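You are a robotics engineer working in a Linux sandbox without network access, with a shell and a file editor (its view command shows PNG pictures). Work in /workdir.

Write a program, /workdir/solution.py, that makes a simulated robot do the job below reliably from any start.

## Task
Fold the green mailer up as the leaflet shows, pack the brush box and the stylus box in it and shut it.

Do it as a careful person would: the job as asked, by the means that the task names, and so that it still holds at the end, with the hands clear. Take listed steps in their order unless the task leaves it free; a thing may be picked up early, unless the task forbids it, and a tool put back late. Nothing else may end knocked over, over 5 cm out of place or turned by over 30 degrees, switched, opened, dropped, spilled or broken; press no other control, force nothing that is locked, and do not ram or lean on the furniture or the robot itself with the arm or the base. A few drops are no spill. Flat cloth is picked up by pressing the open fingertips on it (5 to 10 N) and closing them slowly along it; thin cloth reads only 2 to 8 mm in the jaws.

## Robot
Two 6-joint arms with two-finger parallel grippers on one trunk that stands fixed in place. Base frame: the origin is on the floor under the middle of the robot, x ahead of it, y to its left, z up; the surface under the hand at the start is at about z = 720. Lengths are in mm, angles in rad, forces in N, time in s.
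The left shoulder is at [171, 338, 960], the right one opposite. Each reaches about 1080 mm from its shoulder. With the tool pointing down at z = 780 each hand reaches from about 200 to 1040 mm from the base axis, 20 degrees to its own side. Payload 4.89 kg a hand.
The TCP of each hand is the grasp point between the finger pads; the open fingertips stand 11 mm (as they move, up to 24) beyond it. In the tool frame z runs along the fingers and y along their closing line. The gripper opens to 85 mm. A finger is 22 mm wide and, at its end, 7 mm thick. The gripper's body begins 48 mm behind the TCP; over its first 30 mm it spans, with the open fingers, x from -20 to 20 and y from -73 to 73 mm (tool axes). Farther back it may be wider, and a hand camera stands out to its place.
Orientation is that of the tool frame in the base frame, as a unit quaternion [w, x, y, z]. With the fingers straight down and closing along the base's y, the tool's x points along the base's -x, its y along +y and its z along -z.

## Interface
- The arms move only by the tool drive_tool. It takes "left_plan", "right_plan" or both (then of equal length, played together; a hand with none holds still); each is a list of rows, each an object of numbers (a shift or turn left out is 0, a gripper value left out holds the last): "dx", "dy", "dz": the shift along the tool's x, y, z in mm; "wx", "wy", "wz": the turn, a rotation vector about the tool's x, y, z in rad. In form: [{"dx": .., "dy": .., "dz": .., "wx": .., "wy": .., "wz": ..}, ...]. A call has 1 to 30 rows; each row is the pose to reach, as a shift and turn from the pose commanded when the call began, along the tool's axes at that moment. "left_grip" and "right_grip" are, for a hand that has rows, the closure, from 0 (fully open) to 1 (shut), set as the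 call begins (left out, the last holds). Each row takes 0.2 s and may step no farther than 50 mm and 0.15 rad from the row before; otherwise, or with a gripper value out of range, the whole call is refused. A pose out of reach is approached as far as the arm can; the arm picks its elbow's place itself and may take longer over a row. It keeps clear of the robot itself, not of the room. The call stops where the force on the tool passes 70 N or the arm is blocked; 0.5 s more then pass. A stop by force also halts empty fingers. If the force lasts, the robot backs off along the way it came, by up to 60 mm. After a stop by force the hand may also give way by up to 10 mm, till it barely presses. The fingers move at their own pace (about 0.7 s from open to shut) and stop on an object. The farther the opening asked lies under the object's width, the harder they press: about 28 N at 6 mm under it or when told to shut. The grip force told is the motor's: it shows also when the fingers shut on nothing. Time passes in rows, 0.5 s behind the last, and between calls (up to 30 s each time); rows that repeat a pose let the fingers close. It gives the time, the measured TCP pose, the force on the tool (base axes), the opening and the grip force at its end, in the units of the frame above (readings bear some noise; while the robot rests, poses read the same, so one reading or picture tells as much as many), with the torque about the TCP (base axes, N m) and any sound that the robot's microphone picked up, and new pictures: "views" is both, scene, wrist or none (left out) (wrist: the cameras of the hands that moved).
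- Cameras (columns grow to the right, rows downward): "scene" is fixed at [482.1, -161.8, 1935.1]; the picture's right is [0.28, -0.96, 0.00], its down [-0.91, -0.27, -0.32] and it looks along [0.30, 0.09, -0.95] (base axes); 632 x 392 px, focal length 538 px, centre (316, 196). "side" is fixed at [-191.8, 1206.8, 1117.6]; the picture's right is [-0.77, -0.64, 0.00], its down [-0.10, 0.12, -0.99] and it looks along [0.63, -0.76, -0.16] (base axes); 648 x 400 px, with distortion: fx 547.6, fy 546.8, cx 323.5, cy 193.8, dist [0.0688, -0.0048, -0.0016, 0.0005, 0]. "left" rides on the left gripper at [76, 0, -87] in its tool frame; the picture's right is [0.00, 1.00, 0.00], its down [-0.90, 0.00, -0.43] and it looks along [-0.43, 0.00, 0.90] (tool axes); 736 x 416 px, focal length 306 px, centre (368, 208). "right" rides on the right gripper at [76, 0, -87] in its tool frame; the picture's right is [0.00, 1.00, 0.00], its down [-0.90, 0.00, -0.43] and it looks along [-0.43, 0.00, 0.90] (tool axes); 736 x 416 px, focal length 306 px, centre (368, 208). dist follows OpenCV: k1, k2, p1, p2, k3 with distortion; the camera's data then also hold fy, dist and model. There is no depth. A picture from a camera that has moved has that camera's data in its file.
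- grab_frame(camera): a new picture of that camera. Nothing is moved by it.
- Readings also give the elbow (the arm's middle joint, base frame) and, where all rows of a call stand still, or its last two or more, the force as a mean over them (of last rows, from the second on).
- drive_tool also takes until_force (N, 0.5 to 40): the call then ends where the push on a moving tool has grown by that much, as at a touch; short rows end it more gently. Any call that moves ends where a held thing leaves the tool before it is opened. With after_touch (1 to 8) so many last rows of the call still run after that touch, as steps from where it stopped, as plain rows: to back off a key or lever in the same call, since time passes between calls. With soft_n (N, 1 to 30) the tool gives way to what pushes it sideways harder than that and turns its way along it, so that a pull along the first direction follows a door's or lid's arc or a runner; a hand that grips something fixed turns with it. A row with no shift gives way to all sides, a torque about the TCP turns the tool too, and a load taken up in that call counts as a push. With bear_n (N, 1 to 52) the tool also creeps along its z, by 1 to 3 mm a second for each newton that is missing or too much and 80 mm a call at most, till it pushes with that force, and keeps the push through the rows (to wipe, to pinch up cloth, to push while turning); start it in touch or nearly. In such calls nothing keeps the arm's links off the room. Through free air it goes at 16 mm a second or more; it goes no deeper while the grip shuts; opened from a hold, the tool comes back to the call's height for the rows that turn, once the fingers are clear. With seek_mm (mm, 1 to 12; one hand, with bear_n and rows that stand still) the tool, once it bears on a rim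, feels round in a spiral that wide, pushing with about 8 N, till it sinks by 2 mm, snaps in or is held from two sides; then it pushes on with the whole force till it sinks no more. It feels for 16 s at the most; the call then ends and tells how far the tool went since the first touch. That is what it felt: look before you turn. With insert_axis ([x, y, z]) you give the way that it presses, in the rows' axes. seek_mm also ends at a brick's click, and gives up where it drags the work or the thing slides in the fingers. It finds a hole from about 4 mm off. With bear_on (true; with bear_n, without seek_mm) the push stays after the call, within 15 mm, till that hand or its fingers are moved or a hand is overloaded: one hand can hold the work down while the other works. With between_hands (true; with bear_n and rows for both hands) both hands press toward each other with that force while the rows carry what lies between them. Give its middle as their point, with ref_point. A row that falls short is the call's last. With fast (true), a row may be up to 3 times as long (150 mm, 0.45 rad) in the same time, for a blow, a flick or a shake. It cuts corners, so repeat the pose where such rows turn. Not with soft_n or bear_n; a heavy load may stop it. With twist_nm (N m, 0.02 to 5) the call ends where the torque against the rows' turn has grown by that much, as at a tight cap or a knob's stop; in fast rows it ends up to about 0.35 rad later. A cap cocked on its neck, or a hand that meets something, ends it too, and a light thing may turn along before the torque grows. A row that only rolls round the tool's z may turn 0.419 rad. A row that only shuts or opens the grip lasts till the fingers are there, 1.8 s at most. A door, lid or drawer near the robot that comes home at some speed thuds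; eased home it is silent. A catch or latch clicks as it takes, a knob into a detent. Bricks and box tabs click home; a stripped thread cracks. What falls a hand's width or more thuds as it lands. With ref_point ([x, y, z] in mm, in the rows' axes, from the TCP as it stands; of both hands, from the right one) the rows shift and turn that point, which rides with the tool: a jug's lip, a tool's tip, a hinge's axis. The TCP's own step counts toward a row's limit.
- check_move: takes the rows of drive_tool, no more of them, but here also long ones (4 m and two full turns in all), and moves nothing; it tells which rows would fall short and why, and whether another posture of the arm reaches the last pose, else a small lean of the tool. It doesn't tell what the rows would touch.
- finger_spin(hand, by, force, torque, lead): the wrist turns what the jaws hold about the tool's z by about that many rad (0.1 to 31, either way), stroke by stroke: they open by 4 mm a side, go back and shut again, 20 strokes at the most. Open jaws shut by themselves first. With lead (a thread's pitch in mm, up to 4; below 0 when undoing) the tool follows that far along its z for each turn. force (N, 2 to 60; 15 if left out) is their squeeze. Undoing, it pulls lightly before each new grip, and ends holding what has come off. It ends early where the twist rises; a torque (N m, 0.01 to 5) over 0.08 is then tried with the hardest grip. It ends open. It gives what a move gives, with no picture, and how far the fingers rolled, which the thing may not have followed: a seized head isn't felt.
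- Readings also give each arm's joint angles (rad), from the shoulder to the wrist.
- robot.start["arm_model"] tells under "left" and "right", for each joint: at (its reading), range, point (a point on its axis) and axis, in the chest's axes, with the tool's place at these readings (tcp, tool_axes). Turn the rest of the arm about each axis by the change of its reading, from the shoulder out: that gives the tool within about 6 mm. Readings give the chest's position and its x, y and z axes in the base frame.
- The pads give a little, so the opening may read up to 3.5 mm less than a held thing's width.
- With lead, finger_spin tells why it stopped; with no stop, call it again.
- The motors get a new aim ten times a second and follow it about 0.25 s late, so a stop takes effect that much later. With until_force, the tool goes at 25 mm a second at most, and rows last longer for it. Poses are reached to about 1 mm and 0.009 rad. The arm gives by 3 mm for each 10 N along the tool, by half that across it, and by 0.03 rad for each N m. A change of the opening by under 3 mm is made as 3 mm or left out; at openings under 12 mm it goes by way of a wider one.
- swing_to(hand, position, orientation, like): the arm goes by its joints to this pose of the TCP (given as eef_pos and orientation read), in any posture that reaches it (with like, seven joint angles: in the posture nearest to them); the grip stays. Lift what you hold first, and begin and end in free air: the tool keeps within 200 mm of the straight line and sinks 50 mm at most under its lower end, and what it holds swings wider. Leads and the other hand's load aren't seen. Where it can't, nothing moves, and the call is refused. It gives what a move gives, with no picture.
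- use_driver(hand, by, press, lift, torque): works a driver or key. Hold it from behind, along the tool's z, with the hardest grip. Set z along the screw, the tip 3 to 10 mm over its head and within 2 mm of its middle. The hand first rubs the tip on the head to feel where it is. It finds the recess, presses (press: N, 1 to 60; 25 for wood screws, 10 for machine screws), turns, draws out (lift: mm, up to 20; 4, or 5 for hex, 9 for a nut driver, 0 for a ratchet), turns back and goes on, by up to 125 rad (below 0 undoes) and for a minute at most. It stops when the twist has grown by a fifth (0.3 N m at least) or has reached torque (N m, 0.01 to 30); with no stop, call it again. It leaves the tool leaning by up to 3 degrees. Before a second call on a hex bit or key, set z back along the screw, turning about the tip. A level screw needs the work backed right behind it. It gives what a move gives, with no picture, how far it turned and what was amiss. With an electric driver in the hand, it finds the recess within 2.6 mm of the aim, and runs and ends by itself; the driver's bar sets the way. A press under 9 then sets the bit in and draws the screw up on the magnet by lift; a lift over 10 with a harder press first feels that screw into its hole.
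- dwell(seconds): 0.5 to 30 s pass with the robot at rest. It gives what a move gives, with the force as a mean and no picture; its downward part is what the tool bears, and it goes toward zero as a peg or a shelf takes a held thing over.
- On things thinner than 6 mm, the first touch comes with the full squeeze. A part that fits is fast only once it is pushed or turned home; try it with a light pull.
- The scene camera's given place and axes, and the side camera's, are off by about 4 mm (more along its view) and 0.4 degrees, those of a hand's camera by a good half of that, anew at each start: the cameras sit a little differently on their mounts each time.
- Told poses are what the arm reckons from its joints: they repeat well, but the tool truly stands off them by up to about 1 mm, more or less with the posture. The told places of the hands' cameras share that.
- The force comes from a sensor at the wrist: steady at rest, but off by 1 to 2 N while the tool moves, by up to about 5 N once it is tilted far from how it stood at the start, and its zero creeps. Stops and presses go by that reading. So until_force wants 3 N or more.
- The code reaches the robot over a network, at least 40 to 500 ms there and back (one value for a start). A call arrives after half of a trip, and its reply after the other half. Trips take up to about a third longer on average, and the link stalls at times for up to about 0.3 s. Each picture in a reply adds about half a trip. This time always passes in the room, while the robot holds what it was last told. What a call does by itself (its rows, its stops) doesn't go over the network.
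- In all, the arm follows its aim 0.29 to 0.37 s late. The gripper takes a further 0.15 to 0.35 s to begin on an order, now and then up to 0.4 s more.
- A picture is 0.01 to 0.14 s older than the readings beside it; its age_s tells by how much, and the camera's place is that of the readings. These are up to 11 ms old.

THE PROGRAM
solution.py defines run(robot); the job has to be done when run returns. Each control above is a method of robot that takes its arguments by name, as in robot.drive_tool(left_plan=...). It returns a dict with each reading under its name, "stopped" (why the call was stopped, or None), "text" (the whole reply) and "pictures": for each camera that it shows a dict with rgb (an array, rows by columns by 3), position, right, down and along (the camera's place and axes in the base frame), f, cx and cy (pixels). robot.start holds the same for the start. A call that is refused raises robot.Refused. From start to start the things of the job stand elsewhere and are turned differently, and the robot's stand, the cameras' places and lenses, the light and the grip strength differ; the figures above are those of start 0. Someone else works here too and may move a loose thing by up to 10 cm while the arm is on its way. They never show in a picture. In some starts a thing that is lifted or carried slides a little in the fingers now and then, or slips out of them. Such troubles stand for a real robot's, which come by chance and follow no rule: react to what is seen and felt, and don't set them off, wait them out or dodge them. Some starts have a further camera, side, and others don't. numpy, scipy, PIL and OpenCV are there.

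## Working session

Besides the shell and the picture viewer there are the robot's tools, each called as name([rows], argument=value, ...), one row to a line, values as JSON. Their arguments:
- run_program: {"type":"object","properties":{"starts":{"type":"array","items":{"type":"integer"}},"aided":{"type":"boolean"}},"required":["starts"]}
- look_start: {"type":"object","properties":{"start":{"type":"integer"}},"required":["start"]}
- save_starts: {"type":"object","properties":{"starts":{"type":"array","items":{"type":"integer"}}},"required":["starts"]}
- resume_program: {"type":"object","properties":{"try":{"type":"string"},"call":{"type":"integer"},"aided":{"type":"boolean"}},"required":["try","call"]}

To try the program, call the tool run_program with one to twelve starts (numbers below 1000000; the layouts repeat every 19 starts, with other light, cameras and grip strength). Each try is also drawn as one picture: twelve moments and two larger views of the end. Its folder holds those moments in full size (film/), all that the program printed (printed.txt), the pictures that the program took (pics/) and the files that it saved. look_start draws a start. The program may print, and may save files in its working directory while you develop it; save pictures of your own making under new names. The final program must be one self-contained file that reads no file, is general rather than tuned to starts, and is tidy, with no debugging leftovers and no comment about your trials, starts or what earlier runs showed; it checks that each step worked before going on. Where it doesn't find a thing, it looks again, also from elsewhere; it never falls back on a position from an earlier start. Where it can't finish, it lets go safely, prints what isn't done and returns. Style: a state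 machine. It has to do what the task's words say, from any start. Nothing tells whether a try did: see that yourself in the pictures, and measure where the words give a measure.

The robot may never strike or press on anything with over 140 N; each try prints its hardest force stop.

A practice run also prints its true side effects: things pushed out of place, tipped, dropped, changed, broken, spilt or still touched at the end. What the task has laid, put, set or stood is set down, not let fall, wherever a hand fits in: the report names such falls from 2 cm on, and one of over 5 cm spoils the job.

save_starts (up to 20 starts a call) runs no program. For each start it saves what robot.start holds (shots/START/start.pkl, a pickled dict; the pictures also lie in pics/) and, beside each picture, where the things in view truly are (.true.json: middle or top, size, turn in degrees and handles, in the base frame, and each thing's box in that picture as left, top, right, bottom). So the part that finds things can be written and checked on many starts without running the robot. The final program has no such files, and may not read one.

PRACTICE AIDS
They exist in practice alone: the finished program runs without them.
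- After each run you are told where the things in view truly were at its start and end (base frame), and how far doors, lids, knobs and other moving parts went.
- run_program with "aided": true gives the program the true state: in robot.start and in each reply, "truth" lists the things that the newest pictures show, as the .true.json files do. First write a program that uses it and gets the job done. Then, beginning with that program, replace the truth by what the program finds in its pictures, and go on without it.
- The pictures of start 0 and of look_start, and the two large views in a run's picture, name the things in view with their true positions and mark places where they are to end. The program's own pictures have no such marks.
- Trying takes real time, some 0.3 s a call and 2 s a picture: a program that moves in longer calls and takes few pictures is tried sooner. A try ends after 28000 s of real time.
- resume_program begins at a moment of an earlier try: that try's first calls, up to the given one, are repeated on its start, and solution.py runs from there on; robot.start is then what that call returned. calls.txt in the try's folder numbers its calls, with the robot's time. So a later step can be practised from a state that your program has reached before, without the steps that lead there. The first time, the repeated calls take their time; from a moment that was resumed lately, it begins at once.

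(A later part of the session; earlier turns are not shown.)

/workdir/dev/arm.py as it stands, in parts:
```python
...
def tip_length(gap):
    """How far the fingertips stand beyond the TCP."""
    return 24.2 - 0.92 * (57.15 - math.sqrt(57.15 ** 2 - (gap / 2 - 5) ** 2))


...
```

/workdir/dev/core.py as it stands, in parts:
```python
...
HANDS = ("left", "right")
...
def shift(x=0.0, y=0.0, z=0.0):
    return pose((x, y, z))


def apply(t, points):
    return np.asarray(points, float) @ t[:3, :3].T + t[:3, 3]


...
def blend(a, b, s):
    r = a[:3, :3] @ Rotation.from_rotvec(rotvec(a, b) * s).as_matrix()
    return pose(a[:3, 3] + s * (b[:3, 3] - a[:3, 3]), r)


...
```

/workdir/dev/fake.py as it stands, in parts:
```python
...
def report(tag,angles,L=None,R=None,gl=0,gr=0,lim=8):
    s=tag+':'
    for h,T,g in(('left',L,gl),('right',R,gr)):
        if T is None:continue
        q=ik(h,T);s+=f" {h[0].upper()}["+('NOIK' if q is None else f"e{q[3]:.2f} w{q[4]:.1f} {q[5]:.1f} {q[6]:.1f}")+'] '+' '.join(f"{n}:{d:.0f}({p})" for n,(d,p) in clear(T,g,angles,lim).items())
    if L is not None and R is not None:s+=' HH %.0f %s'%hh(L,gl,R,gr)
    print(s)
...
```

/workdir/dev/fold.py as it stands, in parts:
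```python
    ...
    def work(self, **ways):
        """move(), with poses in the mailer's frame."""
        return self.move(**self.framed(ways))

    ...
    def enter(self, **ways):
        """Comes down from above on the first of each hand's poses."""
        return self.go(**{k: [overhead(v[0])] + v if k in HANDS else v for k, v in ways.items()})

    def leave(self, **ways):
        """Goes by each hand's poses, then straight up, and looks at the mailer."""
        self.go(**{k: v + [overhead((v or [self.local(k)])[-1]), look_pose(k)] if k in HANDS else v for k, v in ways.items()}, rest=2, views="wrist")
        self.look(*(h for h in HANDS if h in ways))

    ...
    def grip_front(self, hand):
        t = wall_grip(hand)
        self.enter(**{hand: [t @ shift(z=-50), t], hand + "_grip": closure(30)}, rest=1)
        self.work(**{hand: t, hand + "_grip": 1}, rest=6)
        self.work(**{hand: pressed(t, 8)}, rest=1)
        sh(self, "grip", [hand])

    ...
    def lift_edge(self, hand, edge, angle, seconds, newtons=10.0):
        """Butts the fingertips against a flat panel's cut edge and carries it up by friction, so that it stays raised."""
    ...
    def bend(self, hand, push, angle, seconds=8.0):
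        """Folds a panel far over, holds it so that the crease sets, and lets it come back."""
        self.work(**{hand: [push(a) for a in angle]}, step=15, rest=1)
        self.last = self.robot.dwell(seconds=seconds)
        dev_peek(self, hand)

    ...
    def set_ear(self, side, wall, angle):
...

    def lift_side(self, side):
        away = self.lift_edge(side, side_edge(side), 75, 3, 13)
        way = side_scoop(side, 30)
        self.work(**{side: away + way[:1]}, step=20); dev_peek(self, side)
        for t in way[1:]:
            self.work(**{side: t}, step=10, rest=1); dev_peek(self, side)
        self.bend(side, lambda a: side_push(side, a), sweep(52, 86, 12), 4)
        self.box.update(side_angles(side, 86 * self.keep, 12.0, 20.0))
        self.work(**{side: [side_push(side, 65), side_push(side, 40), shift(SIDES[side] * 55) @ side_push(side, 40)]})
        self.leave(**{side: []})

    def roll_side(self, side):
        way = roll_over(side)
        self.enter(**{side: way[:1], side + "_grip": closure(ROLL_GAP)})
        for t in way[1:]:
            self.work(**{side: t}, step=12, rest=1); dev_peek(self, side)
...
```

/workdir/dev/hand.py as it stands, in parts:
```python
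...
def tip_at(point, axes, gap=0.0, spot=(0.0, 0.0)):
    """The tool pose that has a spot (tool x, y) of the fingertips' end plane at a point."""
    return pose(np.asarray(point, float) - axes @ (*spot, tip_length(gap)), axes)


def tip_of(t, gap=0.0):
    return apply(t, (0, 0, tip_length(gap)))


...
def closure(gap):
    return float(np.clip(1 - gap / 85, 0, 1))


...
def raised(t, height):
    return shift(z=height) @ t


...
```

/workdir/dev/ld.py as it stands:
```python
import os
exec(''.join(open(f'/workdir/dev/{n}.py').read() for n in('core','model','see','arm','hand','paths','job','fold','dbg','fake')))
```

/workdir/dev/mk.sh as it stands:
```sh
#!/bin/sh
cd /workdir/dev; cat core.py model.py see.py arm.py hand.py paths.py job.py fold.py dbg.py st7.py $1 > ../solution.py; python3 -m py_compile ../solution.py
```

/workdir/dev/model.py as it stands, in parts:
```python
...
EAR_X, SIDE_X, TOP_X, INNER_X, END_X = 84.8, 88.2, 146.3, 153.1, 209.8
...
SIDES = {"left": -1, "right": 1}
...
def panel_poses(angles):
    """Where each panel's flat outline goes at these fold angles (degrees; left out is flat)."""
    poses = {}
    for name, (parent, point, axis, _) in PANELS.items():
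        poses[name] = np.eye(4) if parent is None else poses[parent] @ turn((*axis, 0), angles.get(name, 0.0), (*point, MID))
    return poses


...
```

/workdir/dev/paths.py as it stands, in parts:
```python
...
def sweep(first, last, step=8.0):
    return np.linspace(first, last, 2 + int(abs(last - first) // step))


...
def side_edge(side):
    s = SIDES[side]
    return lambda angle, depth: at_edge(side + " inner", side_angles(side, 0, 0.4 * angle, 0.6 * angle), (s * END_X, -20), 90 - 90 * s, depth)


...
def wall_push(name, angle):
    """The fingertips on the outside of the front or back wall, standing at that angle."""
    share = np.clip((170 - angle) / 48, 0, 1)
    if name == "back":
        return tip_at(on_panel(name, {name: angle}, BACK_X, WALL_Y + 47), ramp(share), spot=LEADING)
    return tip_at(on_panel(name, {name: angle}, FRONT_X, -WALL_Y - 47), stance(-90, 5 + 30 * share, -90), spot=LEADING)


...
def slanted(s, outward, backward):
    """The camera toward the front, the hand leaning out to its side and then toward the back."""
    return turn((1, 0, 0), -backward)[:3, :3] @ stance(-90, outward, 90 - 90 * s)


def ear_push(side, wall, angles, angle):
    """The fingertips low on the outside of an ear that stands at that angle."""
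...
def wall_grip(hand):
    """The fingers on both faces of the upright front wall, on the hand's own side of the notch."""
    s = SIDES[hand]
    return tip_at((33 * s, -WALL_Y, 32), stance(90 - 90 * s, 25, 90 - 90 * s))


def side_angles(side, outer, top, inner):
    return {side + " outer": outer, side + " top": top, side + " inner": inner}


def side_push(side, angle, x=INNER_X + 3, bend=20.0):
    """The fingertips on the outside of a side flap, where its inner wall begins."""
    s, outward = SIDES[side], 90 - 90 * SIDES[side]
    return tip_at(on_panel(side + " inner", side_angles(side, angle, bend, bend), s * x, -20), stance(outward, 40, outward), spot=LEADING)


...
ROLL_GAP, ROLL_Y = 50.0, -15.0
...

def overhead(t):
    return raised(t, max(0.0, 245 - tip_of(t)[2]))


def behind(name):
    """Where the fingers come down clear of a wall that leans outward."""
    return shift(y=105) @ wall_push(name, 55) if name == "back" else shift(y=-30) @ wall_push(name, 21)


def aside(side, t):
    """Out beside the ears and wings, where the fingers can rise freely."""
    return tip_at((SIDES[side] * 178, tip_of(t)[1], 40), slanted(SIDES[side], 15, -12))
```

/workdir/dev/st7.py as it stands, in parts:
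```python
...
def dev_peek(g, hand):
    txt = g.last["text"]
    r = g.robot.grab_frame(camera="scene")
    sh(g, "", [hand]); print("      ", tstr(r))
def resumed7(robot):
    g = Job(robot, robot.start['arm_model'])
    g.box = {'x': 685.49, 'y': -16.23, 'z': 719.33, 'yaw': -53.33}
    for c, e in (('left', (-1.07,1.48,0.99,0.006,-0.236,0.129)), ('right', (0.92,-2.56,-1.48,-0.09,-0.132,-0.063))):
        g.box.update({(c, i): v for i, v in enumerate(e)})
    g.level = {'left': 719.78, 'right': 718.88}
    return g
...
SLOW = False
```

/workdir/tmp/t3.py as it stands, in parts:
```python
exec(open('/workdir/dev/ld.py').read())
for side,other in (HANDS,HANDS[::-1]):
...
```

resume_program(try="019_start7", call=67, aided=true)

```text
start 7: the program ran to its end; ended at 274 s after 48 calls; force stops 0; side effects: none; picture: runs/023_start7/film.png
truly, at the start (base frame, mm): green mailer middle [826.0, -2.0, 721.0], turned 91.0 degrees; brush box middle [947.0, -244.0, 729.0], turned 63.0 degrees; green mailer inside top [822.0, -2.0, 723.0], turned 91.0 degrees; stylus box middle [931.0, 276.0, 729.0], turned -68.0 degrees; green mailer left lid wing middle [667.0, -102.0, 721.0], turned to 0.0 degrees (shut 90.0, open 0.0); green mailer left inner wall middle [828.0, -183.0, 721.0], turned to -0.0 degrees (shut 90.0, open 0.0); green mailer left back ear middle [748.0, -110.0, 721.0], turned to 0.0 degrees (shut 90.0, open 0.0); green mailer left wall top middle [827.0, -152.0, 721.0], turned to -0.0 degrees (shut 90.0, open 0.0); green mailer left outer wall middle [827.0, -119.0, 721.0], turned to -0.0 degrees (shut 90.0, open 0.0); green mailer right lid wing middle [665.0, 94.0, 721.0], turned to 0.0 degrees (shut 90.0, open 0.0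); green mailer right inner wall middle [823.0, 180.0, 721.0], turned to -0.0 degrees (shut 90.0, open 0.0); green mailer lid middle [666.0, -4.0, 721.0], turned to -0.0 degrees (shut 90.0, open 0.0); green mailer right back ear middle [745.0, 105.0, 721.0], turned to 0.0 degrees (shut 90.0, open 0.0); green mailer tuck flap middle [591.0, -5.0, 721.0], turned to -0.0 degrees (shut 90.0, open 0.0); green mailer right wall top middle [824.0, 148.0, 721.0], turned to -0.0 degrees (shut 90.0, open 0.0); green mailer back wall middle [745.0, -3.0, 721.0], turned to -0.0 degrees (shut 90.0, open 0.0)
truly, at the end (base frame, mm): green mailer middle [683.0, -16.0, 721.0], turned -52.0 degrees; brush box middle [947.0, -244.0, 729.0], turned 63.0 degrees; green mailer inside top [686.0, -14.0, 723.0], turned -52.0 degrees; stylus box middle [931.0, 276.0, 729.0], turned -68.0 degrees; green mailer tuck flap middle [742.0, 30.0, 902.0], turned to -0.0 degrees (shut 90.0, open 0.0); green mailer right lid wing middle [799.0, -50.0, 827.0], turned to 0.0 degrees (shut 90.0, open 0.0); green mailer left lid wing middle [678.0, 104.0, 827.0], turned to 1.3 degrees (shut 90.0, open 0.0); green mailer lid middle [739.0, 27.0, 827.0], turned to 12.7 degrees (shut 90.0, open 0.0); green mailer right front ear middle [712.0, -101.0, 749.0], turned to 91.2 degrees (shut 90.0, open 0.0); green mailer left front ear middle [571.0, 30.0, 749.0], turned to -20.4 degrees (shut 90.0, open 0.0); green mailer right back ear middle [766.0, -61.0, 754.0], turned to 88.7 degrees (shut 90.0, open 0.0); green mailer left back ear middle [664.0, 105.0, 748.0], turned to -1.2 degrees (shut 90.0, open 0.0); green mailer front wall middle [642.0, -48.0, 750.0], turned to 89.0 degrees (shut 90.0, open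 0.0); green mailer right outer wall middle [756.0, -109.0, 722.0], turned to 0.1 degrees (shut 90.0, open 0.0); green mailer left outer wall middle [611.0, 76.0, 722.0], turned to 0.1 degrees (shut 90.0, open 0.0); green mailer right wall top middle [776.0, -134.0, 722.0], turned to -0.3 degrees (shut 90.0, open 0.0)
truly, parts that move: green mailer left lid wing turns from 90 (shut) to 0 (open) degrees: 0 at the start, 0 to 1.4 on the way, 1.3 at the end; green mailer left inner wall turns from 90 (shut) to 0 (open) degrees: -0 at the start, -0 to -0 on the way, -0 at the end; green mailer left back ear turns from 90 (shut) to 0 (open) degrees: 0 at the start, -12.5 to 0.1 on the way, -1.2 at the end; green mailer left wall top turns from 90 (shut) to 0 (open) degrees: -0 at the start, -0 to -0 on the way, 0 at the end; green mailer left outer wall turns from 90 (shut) to 0 (open) degrees: -0 at the start, -0 to 0.5 on the way, 0.1 at the end; green mailer right lid wing turns from 90 (shut) to 0 (open) degrees: 0 at the start, 0 to 0 on the way, 0 at the end; green mailer right inner wall turns from 90 (shut) to 0 (open) degrees: -0 at the start, -0 to 0.4 on the way, 0.3 at the end; green mailer lid turns from 90 (shut) to 0 (open) degrees: -0 at the start, -0 to 13 on the way, 12.7 at the end
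[141] table 0.3: R p[  51.4 -128.2   -0.1] f[ 0.8 -0.6  6.9] g0.0
[144] edge 7.8 16.0: R p[  51.8 -118.3   -0.1] f[  2.2 -16.3   4.4] g0.0
[146] edge 10.0 21.6: R p[  51.9 -118.    -0.1] f[  4.  -21.9   5.5] g0.0
[154] : R p[ 50.3 -87.2  42.7] f[ 1.  -4.4  1.3] g0.0
       M[688, -15, 721] yaw-52 t0 F=62 B=59 lid=13 lw=1
[156] : R p[  50.2 -135.    10.4] f[ 1.3  0.5 -1.3] g0.0
       M[688, -15, 721] yaw-52 t0 F=33 B=59 lid=13 lw=1
[169] : R p[ 50.9 -20.8  21.6] f[ 0.4 -7.1  6.5] g0.0
       M[688, -15, 721] yaw-52 t0 F=150 B=59 lfe=-41 rfe=-41 lid=13 lw=1
[180] look 0.56 F=88.7(+1.0) lid=13.0(+0.7) tuck=-0.0(-1.0) lfe=-20.4(+20.4) rfe=-20.4(+20.4) x=686.6(+0.8) y=-16.1(+0.2) yaw=-51.6(-0.3)
[206] : L p[-20.4  23.1  27.9] f[-1.5  3.6  7.6] g0.0
       M[685, -18, 721] yaw-51 t0 F=89 B=142 rfe=-20 lbe=-12 rbe=-12 lid=13 lw=1
[212] look 0.80 F=88.7(-0.0) B=84.3(-0.2) lid=12.8(+2.4) tuck=-0.0(-0.6) rfe=-20.4(+20.4) x=685.2(+0.9) y=-17.7(-0.6) yaw=-50.9(-0.5)
[221] grip: L p[-34.2 -52.1  32.7] f[-2.6 -0.1  6.8] g2.8
[239] : R p[57.1 29.7 18.9] f[ 1.8 -1.2 -2.1] g0.0
       M[685, -17, 722] yaw-51 t0 F=90 B=74 lfe=-20 rfe=-20 rbe=150 lid=13
[246] look 0.38 F=89.9(-1.2) B=73.9(+4.3) lid=12.8(-2.4) lfe=-20.4(+20.4) rfe=-20.4(+20.4) rbe=88.7(-3.0) x=685.1(+1.8) y=-17.2(+1.7) yaw=-51.3(-1.6)
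[263] : R p[ 59.  -25.9  27.2] f[ 0.1  0.5 -1.1] g0.0
       M[684, -17, 722] yaw-52 t0 F=90 B=74 lfe=-20 rfe=154 rbe=89 lid=13
[270] look 0.67 F=90.0(-2.4) B=73.8(+0.4) lid=12.7(-0.6) lfe=-20.4(+20.4) rfe=91.2(-3.7) rbe=88.7(-3.4) x=684.1(+0.2) y=-17.2(+0.4) yaw=-51.4(-1.0)
[274] look 0.61 F=89.0(+2.3) lid=12.7(+1.1) tuck=-0.0(-0.4) lfe=-20.4(+20.4) rfe=91.2(-0.0) rbe=88.7(+1.4) x=683.1(+2.6) y=-16.7(-0.7) yaw=-51.8(-0.0)
```

View /workdir/runs/023_start7/film.png

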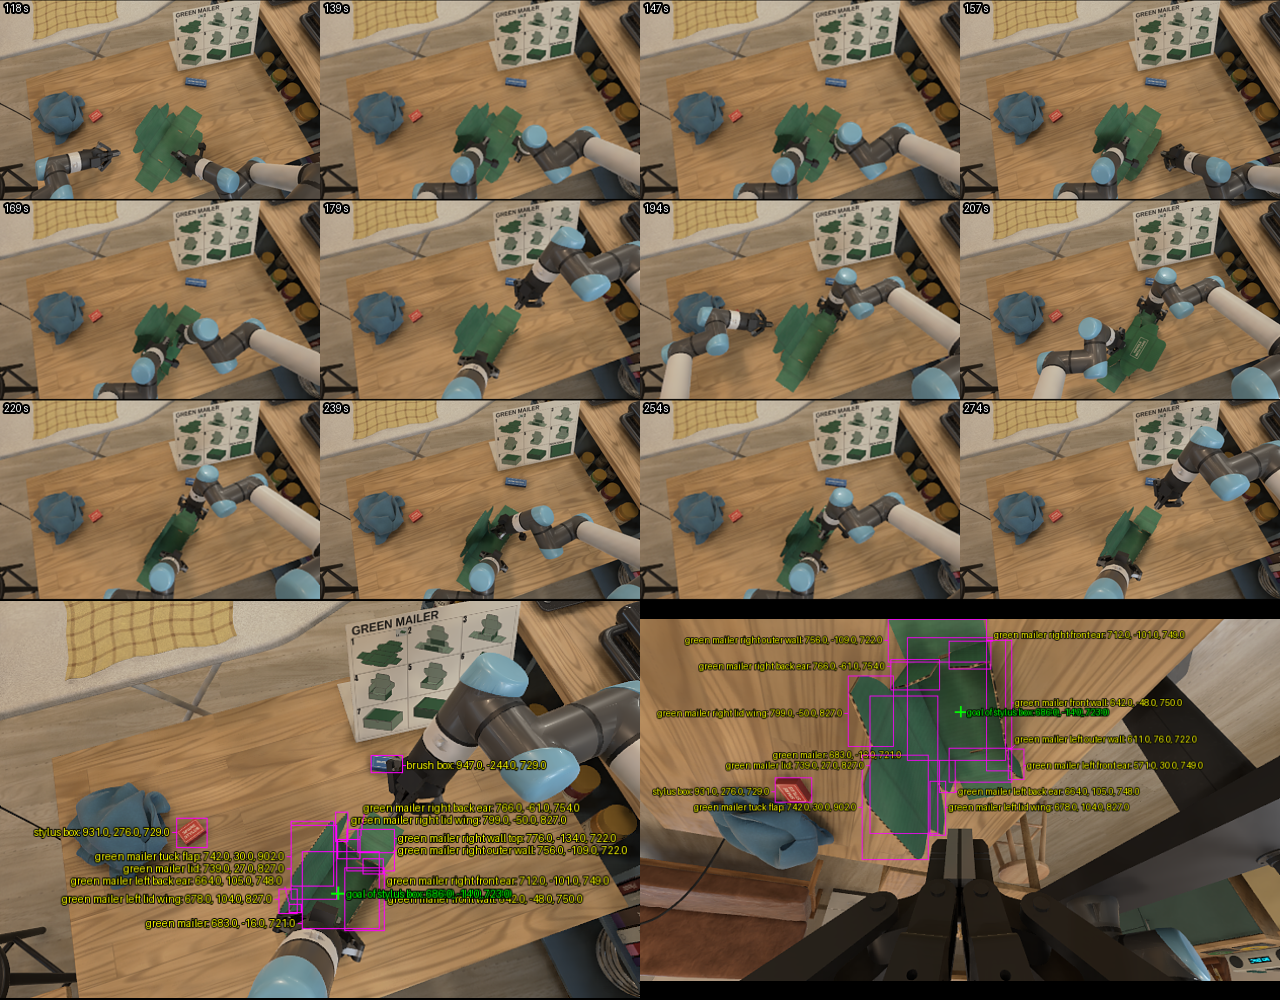

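```bash
cd /workdir; sed -n 95,116p runs/023_start7/calls.txt | tr '\n' ';'; ls runs/023_start7/film; cat dev/mont.py
```

```text
95 206.5 s dwell;96 206.6 s grab_frame;97 210.0 s drive_tool;98 211.6 s drive_tool;99 216.1 s drive_tool;100 219.7 s drive_tool;101 220.8 s drive_tool;102 226.2 s drive_tool;103 230.3 s drive_tool;104 238.9 s dwell;105 239.0 s grab_frame;106 241.2 s drive_tool;107 246.1 s drive_tool;108 250.3 s drive_tool;109 254.4 s drive_tool;110 263.1 s dwell;111 263.2 s grab_frame;112 265.3 s drive_tool;113 269.8 s drive_tool;114 271.7 s drive_tool;115 274.4 s drive_tool;00_118s.png
01_139s.png
02_147s.png
03_157s.png
04_169s.png
05_179s.png
06_194s.png
07_207s.png
08_220s.png
09_239s.png
10_254s.png
11_274s.png
import sys,cv2,numpy as np,glob,os
# usage: mont.py run cols scale name1 name2 ...   (name may have :x0,y0,x1,y1 crop)
run=sorted(glob.glob(f'/workdir/runs/{int(sys.argv[1]):03d}_*'))[0];cols=int(sys.argv[2]);sc=float(sys.argv[3])
ims=[]
for n in sys.argv[4:]:
    n,_,c=n.partition(':')
    fs=sorted(glob.glob(f'{run}/pics/{n}.png')+glob.glob(f'{run}/{n}.png'))
    for f in fs:
        im=cv2.imread(f)
        if f.endswith(('left.png','right.png')): im=cv2.rotate(im,cv2.ROTATE_180)
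        if c: x0,y0,x1,y1=map(int,c.split(','));im=im[y0:y1,x0:x1]
        im=cv2.resize(im,None,fx=sc,fy=sc,interpolation=cv2.INTER_CUBIC if sc>1 else cv2.INTER_AREA)
        im=(255*(im/255.)**0.8).astype('u1')
        cv2.putText(im,os.path.basename(f)[:-4],(3,14),0,.5,(0,255,255),1);ims.append(im)
H=max(i.shape[0] for i in ims);W=max(i.shape[1] for i in ims)
ims=[cv2.copyMakeBorder(i,0,H-i.shape[0],0,W-i.shape[1],0) for i in ims]
while len(ims)%cols:ims.append(ims[0]*0)
cv2.imwrite('/workdir/tmp/a.png',np.vstack([np.hstack(ims[i:i+cols]) for i in range(0,len(ims),cols)]))
```

```bash
cd /workdir/dev; cat > ../tmp/t5.py <<'E'
exec(open('/workdir/dev/ld.py').read())
A=dict(back=84.3,lid=12.8,front=89);A['right front ear']=-20
p0=ear_push('right','back',A,-20)
way=[overhead(aside('right',p0)),aside('right',p0),p0]
for a,b in zip(way,way[1:]):
    for s in (0,.25,.5,.75):report('in',A,R=blend(a,b,s),lim=10)
for a in sweep(-20,158,12):
    t=ear_push('right','back',A,a);print(tip_of(t).round(),end=' ');report(f'{a:.0f}',{**A,'right back ear':a},R=t,lim=10)
E
python3 ../tmp/t5.py
```

```text
in: R[e0.85 w1.7 1.2 -0.5] 
in: R[e0.94 w1.8 1.2 -0.5] 
in: R[e1.00 w1.9 1.2 -0.5] 
in: R[e1.05 w2.0 1.2 -0.5] 
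in: R[e1.07 w2.1 1.2 -0.5] 
in: R[e0.97 w1.9 1.2 -0.6] 
in: R[e0.85 w1.8 1.1 -0.6] 
in: R[e0.70 w1.6 1.0 -0.6] 
[119.  80.  14.] -20: R[e0.50 w1.3 0.9 -0.7] table:9(pad) right back ear:0(back+pad)
[124.  71.  14.] -8: R[e0.56 w1.3 0.9 -0.7] table:9(pad) right back ear:0(back+pad)
[127.  63.  15.] 4: R[e0.64 w1.4 0.9 -0.7] right back ear:0(pad) right outer:8(pad)
[128.  55.  16.] 16: R[e0.76 w1.5 0.9 -0.7] right back ear:0(back+pad) right outer:8(pad)
[128.  46.  17.] 27: R[e0.87 w1.6 0.9 -0.8] right back ear:0(back+pad) right outer:9(pad)
[124.  38.  18.] 39: R[e0.97 w1.6 0.9 -0.8] right back ear:0(back+pad) right outer:9(pad)
[118.  31.  18.] 51: R[e1.09 w1.8 0.9 -0.8] right back ear:0(back+pad) right outer:9(pad)
[111.  26.  19.] 63: R[e1.22 w1.9 0.8 -0.8] right back ear:0(back+pad) right outer:9(pad)
[103.  22.  19.] 75: R[e1.33 w2.1 0.8 -0.8] right back ear:0(back+pad) right outer:9(pad)
[94. 20. 20.] 87: R[e1.43 w2.3 0.8 -0.8] right back ear:0(back+pad) right outer:9(pad)
[87. 18. 20.] 99: R[e1.50 w2.4 0.8 -0.7] floor:10(pad) right back ear:0(back+pad) right outer:9(pad)
[81. 18. 20.] 111: R[e1.55 w2.5 0.9 -0.7] floor:9(pad) right back ear:0(back+pad) right outer:9(pad)
[75. 19. 20.] 122: R[e1.60 w2.6 0.9 -0.6] floor:9(pad) right back ear:0(pad)
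[69. 21. 19.] 134: R[e1.63 w2.7 1.0 -0.5] floor:9(pad) right back ear:0(pad)
[63. 25. 19.] 146: R[e1.66 w2.8 1.0 -0.5] floor:9(pad) right back ear:0(pad)
[57. 30. 19.] 158: R[e1.68 w2.9 1.1 -0.4] floor:8(pad) right back ear:0(pad)
```

```bash
cd /workdir/dev; cat > e7.py <<'E'
def run(robot):
    g = resumed7(robot); g.box.update({'x': 683.1, 'y': -16.7, 'yaw': -51.8, 'back': 74, 'lid': 13, 'tuck': 0, 'front': 89, 'right front ear': 91, 'right back ear': 89, 'left front ear': -20, 'left back ear': -1})
    g.grip_front('right')
    g.enter(left=[behind("back")], left_grip=1)
    for a in (80, 86, 94):
        g.bend("left", lambda a: wall_push("back", a), [55, a], 5)
        g.work(left=wall_push("back", 55), rest=3); dev_peek(g, 'left')
    g.leave(left=[behind("back")])
    g.set_ear('left', 'back', 158)
    g.set_ear('left', 'front', 158)
    g.lift_side('left')
    g.roll_side('left')
E
./mk.sh e7.py; python3 dry.py
```

```text
dry ok 47 calls 164 s
```

resume_program(try="023_start7", call=115, aided=true)

```text
start 7: the program ran to its end; ended at 433 s after 81 calls; force stops 0; side effects: post box front is still touched; picture: runs/024_start7/film.png
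truly, at the start (base frame, mm): green mailer middle [826.0, -2.0, 721.0], turned 91.0 degrees; brush box middle [947.0, -244.0, 729.0], turned 63.0 degrees; green mailer inside top [822.0, -2.0, 723.0], turned 91.0 degrees; stylus box middle [931.0, 276.0, 729.0], turned -68.0 degrees; green mailer left lid wing middle [667.0, -102.0, 721.0], turned to 0.0 degrees (shut 90.0, open 0.0); green mailer left inner wall middle [828.0, -183.0, 721.0], turned to -0.0 degrees (shut 90.0, open 0.0); green mailer left back ear middle [748.0, -110.0, 721.0], turned to 0.0 degrees (shut 90.0, open 0.0); green mailer left wall top middle [827.0, -152.0, 721.0], turned to -0.0 degrees (shut 90.0, open 0.0); green mailer left outer wall middle [827.0, -119.0, 721.0], turned to -0.0 degrees (shut 90.0, open 0.0); green mailer right lid wing middle [665.0, 94.0, 721.0], turned to 0.0 degrees (shut 90.0, open 0.0); green mailer right inner wall middle [823.0, 180.0, 721.0], turned to -0.0 degrees (shut 90.0, open 0.0); green mailer lid middle [666.0, -4.0, 721.0], turned to -0.0 degrees (shut 90.0, open 0.0); green mailer right back ear middle [745.0, 105.0, 721.0], turned to 0.0 degrees (shut 90.0, open 0.0); green mailer tuck flap middle [591.0, -5.0, 721.0], turned to -0.0 degrees (shut 90.0, open 0.0); green mailer right wall top middle [824.0, 148.0, 721.0], turned to -0.0 degrees (shut 90.0, open 0.0); green mailer back wall middle [745.0, -3.0, 721.0], turned to -0.0 degrees (shut 90.0, open 0.0)
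truly, at the end (base frame, mm): green mailer middle [683.0, -14.0, 727.0], turned -52.0 degrees; brush box middle [947.0, -244.0, 729.0], turned 63.0 degrees; green mailer inside top [687.0, -12.0, 729.0], turned -52.0 degrees; stylus box middle [931.0, 276.0, 729.0], turned -68.0 degrees; green mailer front wall middle [644.0, -48.0, 756.0], turned to 89.3 degrees (shut 90.0, open 0.0); green mailer right front ear middle [714.0, -100.0, 750.0], turned to 91.2 degrees (shut 90.0, open 0.0); green mailer right back ear middle [765.0, -61.0, 753.0], turned to 88.6 degrees (shut 90.0, open 0.0); green mailer right outer wall middle [756.0, -106.0, 721.0], turned to 3.8 degrees (shut 90.0, open 0.0); green mailer back wall middle [730.0, 20.0, 756.0], turned to 78.9 degrees (shut 90.0, open 0.0); green mailer tuck flap middle [740.0, 15.0, 909.0], turned to -0.0 degrees (shut 90.0, open 0.0); green mailer left lid wing middle [676.0, 95.0, 841.0], turned to 1.3 degrees (shut 90.0, open 0.0); green mailer left front ear middle [610.0, 32.0, 761.0], turned to 93.1 degrees (shut 90.0, open 0.0); green mailer right wall top middle [776.0, -132.0, 722.0], turned to 0.2 degrees (shut 90.0, open 0.0); green mailer lid middle [737.0, 19.0, 834.0], turned to 11.2 degrees (shut 90.0, open 0.0); green mailer right lid wing middle [798.0, -58.0, 828.0], turned to 0.0 degrees (shut 90.0, open 0.0); green mailer left inner wall middle [598.0, 94.0, 805.0], turned to 37.6 degrees (shut 90.0, open 0.0)
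truly, parts that move: green mailer left lid wing turns from 90 (shut) to 0 (open) degrees: 0 at the start, 0 to 1.4 on the way, 1.3 at the end; green mailer left inner wall turns from 90 (shut) to 0 (open) degrees: -0 at the start, -0 to 103.8 on the way, 37.6 at the end; green mailer left back ear turns from 90 (shut) to 0 (open) degrees: 0 at the start, -12.5 to 159.4 on the way, 103.2 at the end; green mailer left wall top turns from 90 (shut) to 0 (open) degrees: -0 at the start, -0 to 18.3 on the way, 15.1 at the end; green mailer left outer wall turns from 90 (shut) to 0 (open) degrees: -0 at the start, -0 to 70.1 on the way, 53 at the end; green mailer right lid wing turns from 90 (shut) to 0 (open) degrees: 0 at the start, 0 to 0 on the way, 0 at the end; green mailer right inner wall turns from 90 (shut) to 0 (open) degrees: -0 at the start, -0 to 0.4 on the way, 0.3 at the end; green mailer lid turns from 90 (shut) to 0 (open) degrees: -0 at the start, -0 to 13 on the way, 11.2 at the end
w-52 t0 F=90 B=74 lfe=93 rfe=91 lbe=95 rbe=89 lo=24 lt=12 li=91 lw=1
[402] : L p[-99.  -19.4  71.1] f[-9.4 -0.4 19.6] g0.0
       M[684, -15, 721] yaw-52 t0 F=90 B=74 lfe=93 rfe=91 lbe=103 rbe=89 lo=70 lt=18 li=95 lw=1
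[406] look 0.71 F=89.5(-2.5) B=74.5(-0.3) lid=12.5(+1.0) lfe=93.1(-3.9) lbe=92.9(-3.6) lo=28.8(+14.9) rfe=91.2(+0.0) rbe=88.6(+1.5) x=683.7(+3.0) y=-14.6(-0.3) yaw=-52.0(+0.4)
[412] : L p[-184.7  -12.9   70.9] f[-1.6  0.1 -0.2] g50.5
       M[684, -15, 721] yaw-52 t0 F=90 B=74 lfe=93 rfe=91 lbe=93 rbe=89 lo=29 lt=7 li=54 lw=1
[414] : L p[-132.2  -13.1   97. ] f[-1.6 -0.1  0.2] g50.5
       M[684, -15, 721] yaw-52 t0 F=90 B=74 lfe=93 rfe=91 lbe=93 rbe=89 lo=32 lt=7 li=54 lw=1
[416] : L p[-74.8 -14.3  84.1] f[-1.2 -0.2  0.6] g50.5
       M[684, -15, 722] yaw-52 t0 F=90 B=74 lfe=93 rfe=91 lbe=93 rbe=89 lo=49 lt=11 li=76 lid=12 lw=1
[418] : L p[-66.7 -14.1  63.1] f[-0.6 -0.1  2. ] g50.8
       M[684, -15, 722] yaw-52 t0 F=90 B=74 lfe=93 rfe=91 lbe=93 rbe=89 lo=47 lt=14 li=100 lid=12 lw=1
[420] : L p[-67.9 -13.5  29.7] f[-1.9  0.1  6. ] g56.7
       M[684, -15, 721] yaw-52 t0 F=90 B=88 lfe=93 rfe=91 lbe=154 rbe=89 lo=67 lt=15 li=103 lid=11 lw=1
[421] : L p[-73.5 -13.6  27.8] f[-3.3  0.5 12.4] g48.4
       M[684, -15, 721] yaw-52 t0 F=89 B=86 lfe=93 rfe=91 lbe=145 rbe=89 lo=66 lt=15 li=102 lid=11 lw=1
[424] : L p[-79.2 -13.4  24.8] f[-5.9  0.2 17.2] g49.6
       M[684, -15, 721] yaw-52 t0 F=89 B=82 lfe=93 rfe=91 lbe=128 rbe=89 lo=61 lt=15 li=103 lid=11 lw=1
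[425] : L p[-83.3 -13.4  22.1] f[-7.1  1.  16.4] g50.5
       M[684, -15, 721] yaw-52 t0 F=89 B=80 lfe=93 rfe=91 lbe=118 rbe=89 lo=57 lt=15 li=103 lid=11 lw=1
[427] : L p[-85.2 -13.8  22. ] f[-1.7 -1.5  5. ] g48.4 STOP stopped in row 4 (left hand): the held thing left the tool; 
       M[684, -15, 722] yaw-52 t0 F=90 B=80 lfe=93 rfe=91 lbe=110 rbe=89 lo=56 lt=15 li=103 lid=11 lw=1
[429] : L p[-86.9 -14.2  20.6] f[-2.4 -0.9  7. ] g48.4 STOP stopped in row 4 (left hand): the held thing left the tool; 
       M[684, -16, 722] yaw-52 t0 F=90 B=79 lfe=93 rfe=91 lbe=104 rbe=89 lo=54 lt=15 li=104 lw=1
[431] : L p[-86.2 -14.3  20.7] f[-3.9 -1.7  7.5] g48.0 STOP stopped in row 3 (left hand): the held thing left the tool; 
       M[685, -17, 722] yaw-52 t0 F=90 B=79 lfe=93 rfe=91 lbe=103 rbe=89 lo=53 lt=15 li=104 lw=1
[433] look 0.54 F=89.3(-0.3) B=78.9(-4.2) lid=11.2(+6.4) tuck=-0.0(+3.8) lfe=93.1(+0.0) li=37.6(+52.4) rfe=91.2(+0.0) rbe=88.6(+7.6) ro=3.8(-3.8) x=680.1(+7.8) y=-8.9(-9.9) yaw=-53.6(+0.8)
```

```bash
cd /workdir; head -44 runs/024_start7/printed.txt | cut -c1-170 | sed 's/M\[.*t[0-9]* //'; sed -n 116,200p runs/024_start7/calls.txt | awk '{printf "%s:%s%s ", $1,$2,substr($4,1,2)}'
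```

```text
[281] grip: R p[ 33.  -50.9  32.1] f[-0.5 -2.   6.3] g2.8
[294] : L p[-19.7  69.2  40.1] f[-2.4  2.5  1.2] g0.0
       F=90 B=82 rfe=91 lbe=-1 rbe=89 lid=13 lw=1
[295] : L p[-19.6  88.   32. ] f[-2.6  1.4  1.7] g0.0
       F=90 B=82 rfe=91 lbe=-1 rbe=89 lid=13 lw=1
[302] : L p[-19.7  64.4  40.9] f[-2.8  2.9  1.5] g0.0
       F=90 B=88 rfe=91 lbe=-1 rbe=89 lid=12 lw=1
[304] : L p[-19.8  87.4  31.8] f[-2.8  1.7  1.5] g0.0
       F=90 B=84 lfe=-20 rfe=91 lbe=-1 rbe=89 lid=12 lw=1
[312] : L p[-20.2  58.1  41.7] f[-4.2  5.1  2.3] g0.0
       F=92 B=93 rfe=91 lbe=-1 rbe=89 lid=12 lw=1
[313] : L p[-19.3  87.5  32.1] f[-2.8  1.7  1.5] g0.0
       F=90 B=84 lfe=-20 rfe=91 lbe=-1 rbe=89 lid=12 lw=1
[319] look 0.79 F=89.6(-1.6) B=84.4(+2.2) lid=12.5(-1.3) tuck=-0.0(-0.7) lfe=-20.3(+0.1) rfe=91.2(-0.2) rbe=88.6(+0.8) x=684.0(+4.8) y=-16.2(+1.1) yaw=-51.6(+0.2)
[336] : L p[-56.9  30.8  19.1] f[-0.1 -1.9  0.1] g0.0
       F=90 B=74 lfe=-20 rfe=91 lbe=159 rbe=89 lid=12 lw=1
[343] look 0.74 F=89.6(+0.0) B=74.5(+0.8) lid=12.5(-0.7) lfe=-20.3(+0.0) lbe=94.8(-4.2) rfe=91.2(+0.0) rbe=88.6(+1.3) x=684.4(+2.8) y=-16.2(-0.3) yaw=-51.8(+0.6)
[361] : L p[-57.9 -25.6  28.4] f[-1.5  1.   0.1] g0.0
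       F=90 B=74 lfe=157 rfe=91 lbe=95 rbe=89 lid=12 lw=1
[368] look 0.72 F=89.5(-2.7) B=74.5(-0.4) lid=12.5(+1.0) lfe=93.1(-4.1) lbe=94.8(-3.8) rfe=91.2(+0.0) rbe=88.6(+1.4) x=684.4(+2.5) y=-16.3(-0.2) yaw=-51.8(+0.3)
[373] table -0.1: L p[-228.3  -18.9    0.4] f[-1.4 -0.9  7.8] g0.0
[376] edge 4.8 13.0: L p[-220.   -19.2    0.5] f[-13.3   0.5   4.1] g0.0
[385] : L p[-177.5  -19.1   55.6] f[-2.5  0.3  3.3] g0.0
       F=90 B=74 lfe=93 rfe=91 lbe=95 rbe=89 lt=10 li=70 lw=1
[388] : L p[-229.6  -19.5   11.9] f[-1.9  0.7  0.5] g0.0
       F=90 B=74 lfe=93 rfe=91 rbe=89 li=37 lid=12
[389] : L p[-191.7  -19.5   11.4] f[-2.5  0.7  0.4] g0.0
       F=90 B=74 lfe=93 rfe=91 lbe=95 rbe=89 lo=2 lt=1 li=38 lid=12
[391] : L p[-178.8  -19.7   22.2] f[-3.6  0.3 -0.1] g0.0
       F=90 B=74 lfe=93 rfe=91 lbe=95 rbe=89 lo=6 lt=4 li=47 lid=12
[392] : L p[-168.6  -19.2   25.9] f[-5.5  1.2  0.9] g0.0
       F=90 B=74 lfe=93 rfe=91 lbe=95 rbe=89 lo=7 lt=9 li=66 lw=1
[394] : L p[-158.2  -19.1   30.7] f[-5.5  1.   0.6] g0.0
       F=90 B=74 lfe=93 rfe=91 lbe=95 rbe=89 lo=11 lt=12 li=83 lw=1
[395] : L p[-146.6  -19.4   40.7] f[-5.4 -0.   0.3] g0.0
       F=90 B=74 lfe=93 rfe=91 lbe=95 rbe=89 lo=24 lt=12 li=91 lw=1
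[402] : L p[-99.  -19.4  71.1] f[-9.4 -0.4 19.6] g0.0
       F=90 B=74 lfe=93 rfe=91 lbe=103 rbe=89 lo=70 lt=18 li=95 lw=1
[406] look 0.71 F=89.5(-2.5) B=74.5(-0.3) lid=12.5(+1.0) lfe=93.1(-3.9) lbe=92.9(-3.6) lo=28.8(+14.9) rfe=91.2(+0.0) rbe=88.6(+1.5) x=683.7(+3.0) y=-14.6(-0.3) yaw=-52.0(
[412] : L p[-184.7  -12.9   70.9] f[-1.6  0.1 -0.2] g50.5
       F=90 B=74 lfe=93 rfe=91 lbe=93 rbe=89 lo=29 lt=7 li=54 lw=1
[414] : L p[-132.2  -13.1   97. ] f[-1.6 -0.1  0.2] g50.5
       F=90 B=74 lfe=93 rfe=91 lbe=93 rbe=89 lo=32 lt=7 li=54 lw=1
[416] : L p[-74.8 -14.3  84.1] f[-1.2 -0.2  0.6] g50.5
116:277.2dr 117:279.9dr 118:281.0dr 119:285.2dr 120:287.9dr 121:293.5dw 122:293.6gr 123:295.2dr 124:295.2gr 125:296.8dr 126:302.4dw 127:302.5gr 128:304.1dr 129:304.2gr 130:305.9dr 131:311.6dw 132:311.7gr 133:313.3dr 134:313.4gr 135:318.6dr 136:323.4dr 137:327.5dr 138:336.1dw 139:336.2gr 140:338.4dr 141:343.4dr 142:347.6dr 143:352.1dr 144:360.7dw 145:360.8gr 146:363.0dr 147:367.5dr 148:371.0dr 149:372.7dr 150:373.8dr 151:376.0dr 152:377.1dr 153:381.0dr 154:384.6dw 155:384.7gr 156:387.5dr 157:387.6gr 158:389.3dr 159:389.4gr 160:390.8dr 161:390.9gr 162:392.3dr 163:392.4gr 164:393.8dr 165:393.9gr 166:395.3dr 167:395.4gr 168:397.1dr 169:401.8dw 170:401.9gr 171:403.4dr 172:406.2dr 173:410.0dr 174:411.7dr 175:411.8gr 176:414.1dr 177:414.2gr 178:416.4dr 179:416.5gr 180:417.9dr 181:418.0gr 182:419.6dr 183:419.7gr 184:421.4dr 185:421.7gr 186:423.5dr 187:423.6gr 188:425.4dr 189:425.5gr 190:427.1dr 191:427.2gr 192:429.0dr 193:429.1gr 194:430.6dr 195:430.7gr 196:432.9dr 
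```

```bash
cd /workdir/dev; python3 - <<'E'
s=open('paths.py').read()
s=s.replace("side_angles(side, 0, 0.4 * angle, 0.6 * angle), (s * END_X, -20)","side_angles(side, angle, 0, 0), (s * END_X, -20)")
a=s.index('def side_push'); b=s.index('def overhead')
s=s[:a]+'''ROLL_Y = -10.0
ROLL = ((38, 0, 45, 85), (55, 0, 45, 85), (72, 0, 45, 85), (90, 5, 45, 85), (90, 25, 45, 85), (90, 48, 43, 85), (90, 75, 33, 70),
        (90, 95, 22, 59), (90, 120, 10, 48), (90, 143, 2, 35), (90, 162, 0, 23), (90, 174, 0, 14), (90, 180, 0, 9.5))


def roll_over(side, outer, bend, lean, gap):
    """The inner finger on a side flap's inner wall, turned over by that bend; the outer finger backs the outer wall."""
    s, top = SIDES[side], min(bend, 90)
    panel = panel_poses(side_angles(side, outer, top, bend - top))[side + " inner"]
    axes = slanted(s, lean, -5)
    corners = np.array([(0, -np.sign(s * axes[0, 1]) * (gap / 2 + y), z) for y, z in ((0, 0), (6.5, 0), (12.5, -7.5))]) @ axes.T
    nearest = corners[np.argmax(corners @ panel[:3, 2] + (1e-3, 0, 0))]
    return tip_at(apply(panel, (s * (INNER_X + 42), ROLL_Y, 0)) - nearest, axes, gap)


'''+s[b:]
open('paths.py','w').write(s)
s=open('fold.py').read()
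a=s.index('    def lift_side')
s=s[:a]+'''    def lift_side(self, side):
        away = self.lift_edge(side, side_edge(side), 86, 5, 8.5)
        self.box.update(side_angles(side, 86 * self.keep, 0.0, 0.0))
        self.leave(**{side: away[:1]})

    def roll_side(self, side):
        way = [roll_over(side, *stage) for stage in ROLL]
        self.enter(**{side: [shift(SIDES[side] * 25) @ way[0], way[0]], side + "_grip": 0})
        for stage, t, after in zip(ROLL, way, way[1:] + way[-1:]):
            gap = stage[3] if stage[3] > 10 else 3
            self.work(**{side: [t, t, t, after], side + "_grip": closure(gap)}, step=12, rest=1); dev_peek(self, side)
        self.work(**{side: way[-1], side + "_grip": closure(32)}, rest=4); dev_peek(self, side)
        self.box.update(side_angles(side, 90.0, 90.0, 90.0))
        self.leave(**{side: [raised(way[-1], 60)]})
'''
open('fold.py','w').write(s)
E
cat > ../tmp/t5.py <<'E'
exec(open('/workdir/dev/ld.py').read())
A=dict(back=80,lid=12.8,front=89)
for sd in HANDS:
  for w in('front','back'):A[f'{sd} {w} ear']=92
for side in HANDS:
  for st in ROLL:
    t=roll_over(side,*st);o,b,l,g=st;top=min(b,90)
    lo=apply(t,(0,np.sign(SIDES[side]*t[0,1])*g/2,tip_length(g)))
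    print(lo.round(),end=' ')
    k=dict(L=t,gl=g,R=wall_grip('right'),gr=3) if side=='left' else dict(R=t,gr=g,L=wall_grip('left'),gl=3)
    report(str(st),{**A,**side_angles(side,o,top,b-top)},lim=5,**k)
  for a in (0,30,60,86):
    t=side_edge(side)(a,3)
    k=dict(L=t,R=wall_grip('right'),gr=3) if side=='left' else dict(R=t,L=wall_grip('left'),gl=3)
    report(str(a),{**A,**side_angles(side,a,0,0)},lim=5,**k)
E
python3 ../tmp/t5.py | sed 's/front:0(back+pad)//; s/front:0(pad)//'
```

```text
[-237.   -4.   -8.] (38, 0, 45, 85): L[e2.36 w3.7 1.0 0.8] table:-13(pad) left inner:0(back) R[e1.50 w2.1 1.2 -2.0]  HH 198 pad/pad
[-214.   -4.   14.] (55, 0, 45, 85): L[e2.32 w3.7 1.0 0.8] left inner:0(back) R[e1.50 w2.1 1.2 -2.0]  HH 179 pad/pad
[-186.   -4.   29.] (72, 0, 45, 85): L[e2.26 w3.6 1.1 0.8] left inner:0(back) R[e1.50 w2.1 1.2 -2.0]  HH 157 pad/pad
[-150.   -4.   44.] (90, 5, 45, 85): L[e2.17 w3.5 1.1 0.9] left inner:0(pad) R[e1.50 w2.1 1.2 -2.0]  HH 119 back/block
[-134.   -4.   40.] (90, 25, 45, 85): L[e2.13 w3.5 1.1 0.9] left inner:0(pad) R[e1.50 w2.1 1.2 -2.0]  HH 105 back/block
[-115.   -5.   35.] (90, 48, 43, 85): L[e2.06 w3.4 1.2 0.9] left inner:0(pad) R[e1.50 w2.1 1.2 -2.0]  HH 86 pad/inlink
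[-100.   -7.   35.] (90, 75, 33, 70): L[e1.98 w3.2 1.3 1.0] left inner:0(pad) R[e1.50 w2.1 1.2 -2.0]  HH 72 back/inlink
[-94.  -8.  35.] (90, 95, 22, 59): L[e1.87 w2.9 1.4 1.0] left outer:5(pad) left inner:0(pad) R[e1.50 w2.1 1.2 -2.0]  HH 63 link/block
[-92.  -9.  31.] (90, 120, 10, 48): L[e1.73 w2.6 1.6 1.0] left outer:2(pad) left inner:0(pad) R[e1.50 w2.1 1.2 -2.0]  HH 45 link/block
[-90. -10.  26.] (90, 143, 2, 35): L[e1.63 w2.4 1.6 1.0] left front ear:5(pad) left outer:0(pad) left top:3(pad) left inner:0(pad) R[e1.50 w2.1 1.2 -2.0]  HH 45 link/block
[-90. -10.  20.] (90, 162, 0, 23): L[e1.62 w2.4 1.6 1.0] left front ear:5(pad) left outer:1(pad) left top:2(pad) left inner:0(pad) R[e1.50 w2.1 1.2 -2.0]  HH 56 link/block
[-90. -10.  18.] (90, 174, 0, 14): L[e1.64 w2.4 1.6 1.0] left front ear:5(pad) left outer:0(foll+pad) left top:2(foll+pad) left inner:0(pad) R[e1.50 w2.1 1.2 -2.0]  HH 61 link/inlink
[-90. -10.  17.] (90, 180, 0, 9.5): L[e1.64 w2.4 1.6 1.0] left front ear:2(pad) left back ear:5(pad) left outer:0(foll+pad) left top:2(foll+pad) left inner:0(foll+pad) R[e1.50 w2.1 1.2 -2.0]  HH 62 link/inlink
0: L[e2.02 w2.6 1.6 -0.7] table:0(pad) left inner:0(pad) R[e1.50 w2.1 1.2 -2.0]  HH 184 block/block
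30: L[e1.96 w2.4 1.6 -0.7] left inner:0(pad) R[e1.50 w2.1 1.2 -2.0]  HH 169 block/block
60: L[e1.81 w2.3 1.6 -0.6] left inner:0(pad) R[e1.50 w2.1 1.2 -2.0]  HH 138 block/block
86: L[e1.64 w2.2 1.6 -0.6] left inner:0(pad) R[e1.50 w2.1 1.2 -2.0]  HH 98 block/block
[237.  -4.  -8.] (38, 0, 45, 85): L[e1.83 w2.9 1.3 -0.5]  R[e0.94 w1.5 0.9 -0.9] table:-13(pad) right inner:0(back) HH 198 pad/pad
[214.  -4.  14.] (55, 0, 45, 85): L[e1.83 w2.9 1.3 -0.5]  R[e1.00 w1.5 0.9 -0.9] right inner:0(back) HH 179 pad/pad
[186.  -4.  29.] (72, 0, 45, 85): L[e1.83 w2.9 1.3 -0.5]  R[e1.06 w1.6 0.9 -0.8] right inner:0(back) HH 157 pad/pad
[150.  -4.  44.] (90, 5, 45, 85): L[e1.83 w2.9 1.3 -0.5]  R[e1.14 w1.6 0.9 -0.8] right inner:0(pad) HH 119 block/back
[134.  -4.  40.] (90, 25, 45, 85): L[e1.83 w2.9 1.3 -0.5]  R[e1.18 w1.7 0.9 -0.8] right inner:0(pad) HH 105 block/back
[115.  -5.  35.] (90, 48, 43, 85): L[e1.83 w2.9 1.3 -0.5]  R[e1.24 w1.8 0.9 -0.7] right inner:0(pad) HH 86 inlink/pad
[100.  -7.  35.] (90, 75, 33, 70): L[e1.83 w2.9 1.3 -0.5]  R[e1.33 w2.0 1.0 -0.6] right inner:0(pad) HH 72 inlink/back
[94. -8. 35.] (90, 95, 22, 59): L[e1.83 w2.9 1.3 -0.5]  R[e1.41 w2.1 1.2 -0.5] right outer:5(pad) right inner:0(pad) HH 63 block/link
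[92. -9. 31.] (90, 120, 10, 48): L[e1.83 w2.9 1.3 -0.5]  R[e1.46 w2.3 1.4 -0.4] right outer:2(pad) right inner:0(pad) HH 45 block/link
[ 90. -10.  26.] (90, 143, 2, 35): L[e1.83 w2.9 1.3 -0.5]  R[e1.49 w2.4 1.5 -0.3] right front ear:5(pad) right outer:0(pad) right top:3(pad) right inner:0(pad) HH 46 block/link
[ 90. -10.  20.] (90, 162, 0, 23): L[e1.83 w2.9 1.3 -0.5]  R[e1.49 w2.4 1.5 -0.3] right front ear:5(pad) right outer:1(pad) right top:2(pad) right inner:0(pad) HH 56 block/link
[ 90. -10.  18.] (90, 174, 0, 14): L[e1.83 w2.9 1.3 -0.5]  R[e1.49 w2.4 1.5 -0.3] right front ear:5(pad) right outer:0(foll+pad) right top:2(foll+pad) right inner:0(pad) HH 61 inlink/link
[ 90. -10.  17.] (90, 180, 0, 9.5): L[e1.83 w2.9 1.3 -0.5]  R[e1.49 w2.4 1.5 -0.3] right front ear:2(pad) right back ear:5(pad) right outer:0(foll+pad) right top:2(foll+pad) right inner:0(foll+pad) HH 63 inlink/link
0: L[e1.83 w2.9 1.3 -0.5]  R[e1.32 w2.2 1.6 -2.1] table:0(pad) right inner:0(pad) HH 184 block/block
30: L[e1.83 w2.9 1.3 -0.5]  R[e1.31 w2.1 1.6 -2.1] right inner:0(pad) HH 169 block/block
60: L[e1.83 w2.9 1.3 -0.5]  R[e1.33 w2.1 1.6 -2.0] right inner:0(pad) HH 138 block/block
86: L[e1.83 w2.9 1.3 -0.5]  R[e1.36 w2.1 1.6 -1.9] right inner:0(pad) HH 98 block/block
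```

```bash
cd /workdir/dev; sed -i 's/ROLL = ((38, 0, 45, 85), (55, 0, 45, 85), (72, 0, 45, 85), (90, 5, 45, 85)/ROLL = ((47, 0, 45, 76), (70, 0, 45, 76), (90, 5, 45, 76)/' paths.py; sed -i 's/\[shift(SIDES\[side\] \* 25) @ way\[0\], way\[0\]\], side + "_grip": 0}/[shift(SIDES[side] * 35) @ way[0], way[0]], side + "_grip": closure(ROLL[0][3])}/' fold.py
cat > e7.py <<'E'
def run(robot):
    global SLOW
    g = resumed7(robot); g.box.update({'x': 684.8, 'y': -16.3, 'yaw': -51.8, 'back': 74, 'lid': 13, 'tuck': 0, 'front': 89, 'right front ear': 91, 'right back ear': 89, 'left front ear': 93, 'left back ear': 95})
    g.lift_side('left')
    g.roll_side('left')
E
./mk.sh e7.py; python3 dry.py
```

```text
dry ok 23 calls 64 scall 9 line 791 rows 16: {('left', 'left inner'): (4, 'back', 15)}
```

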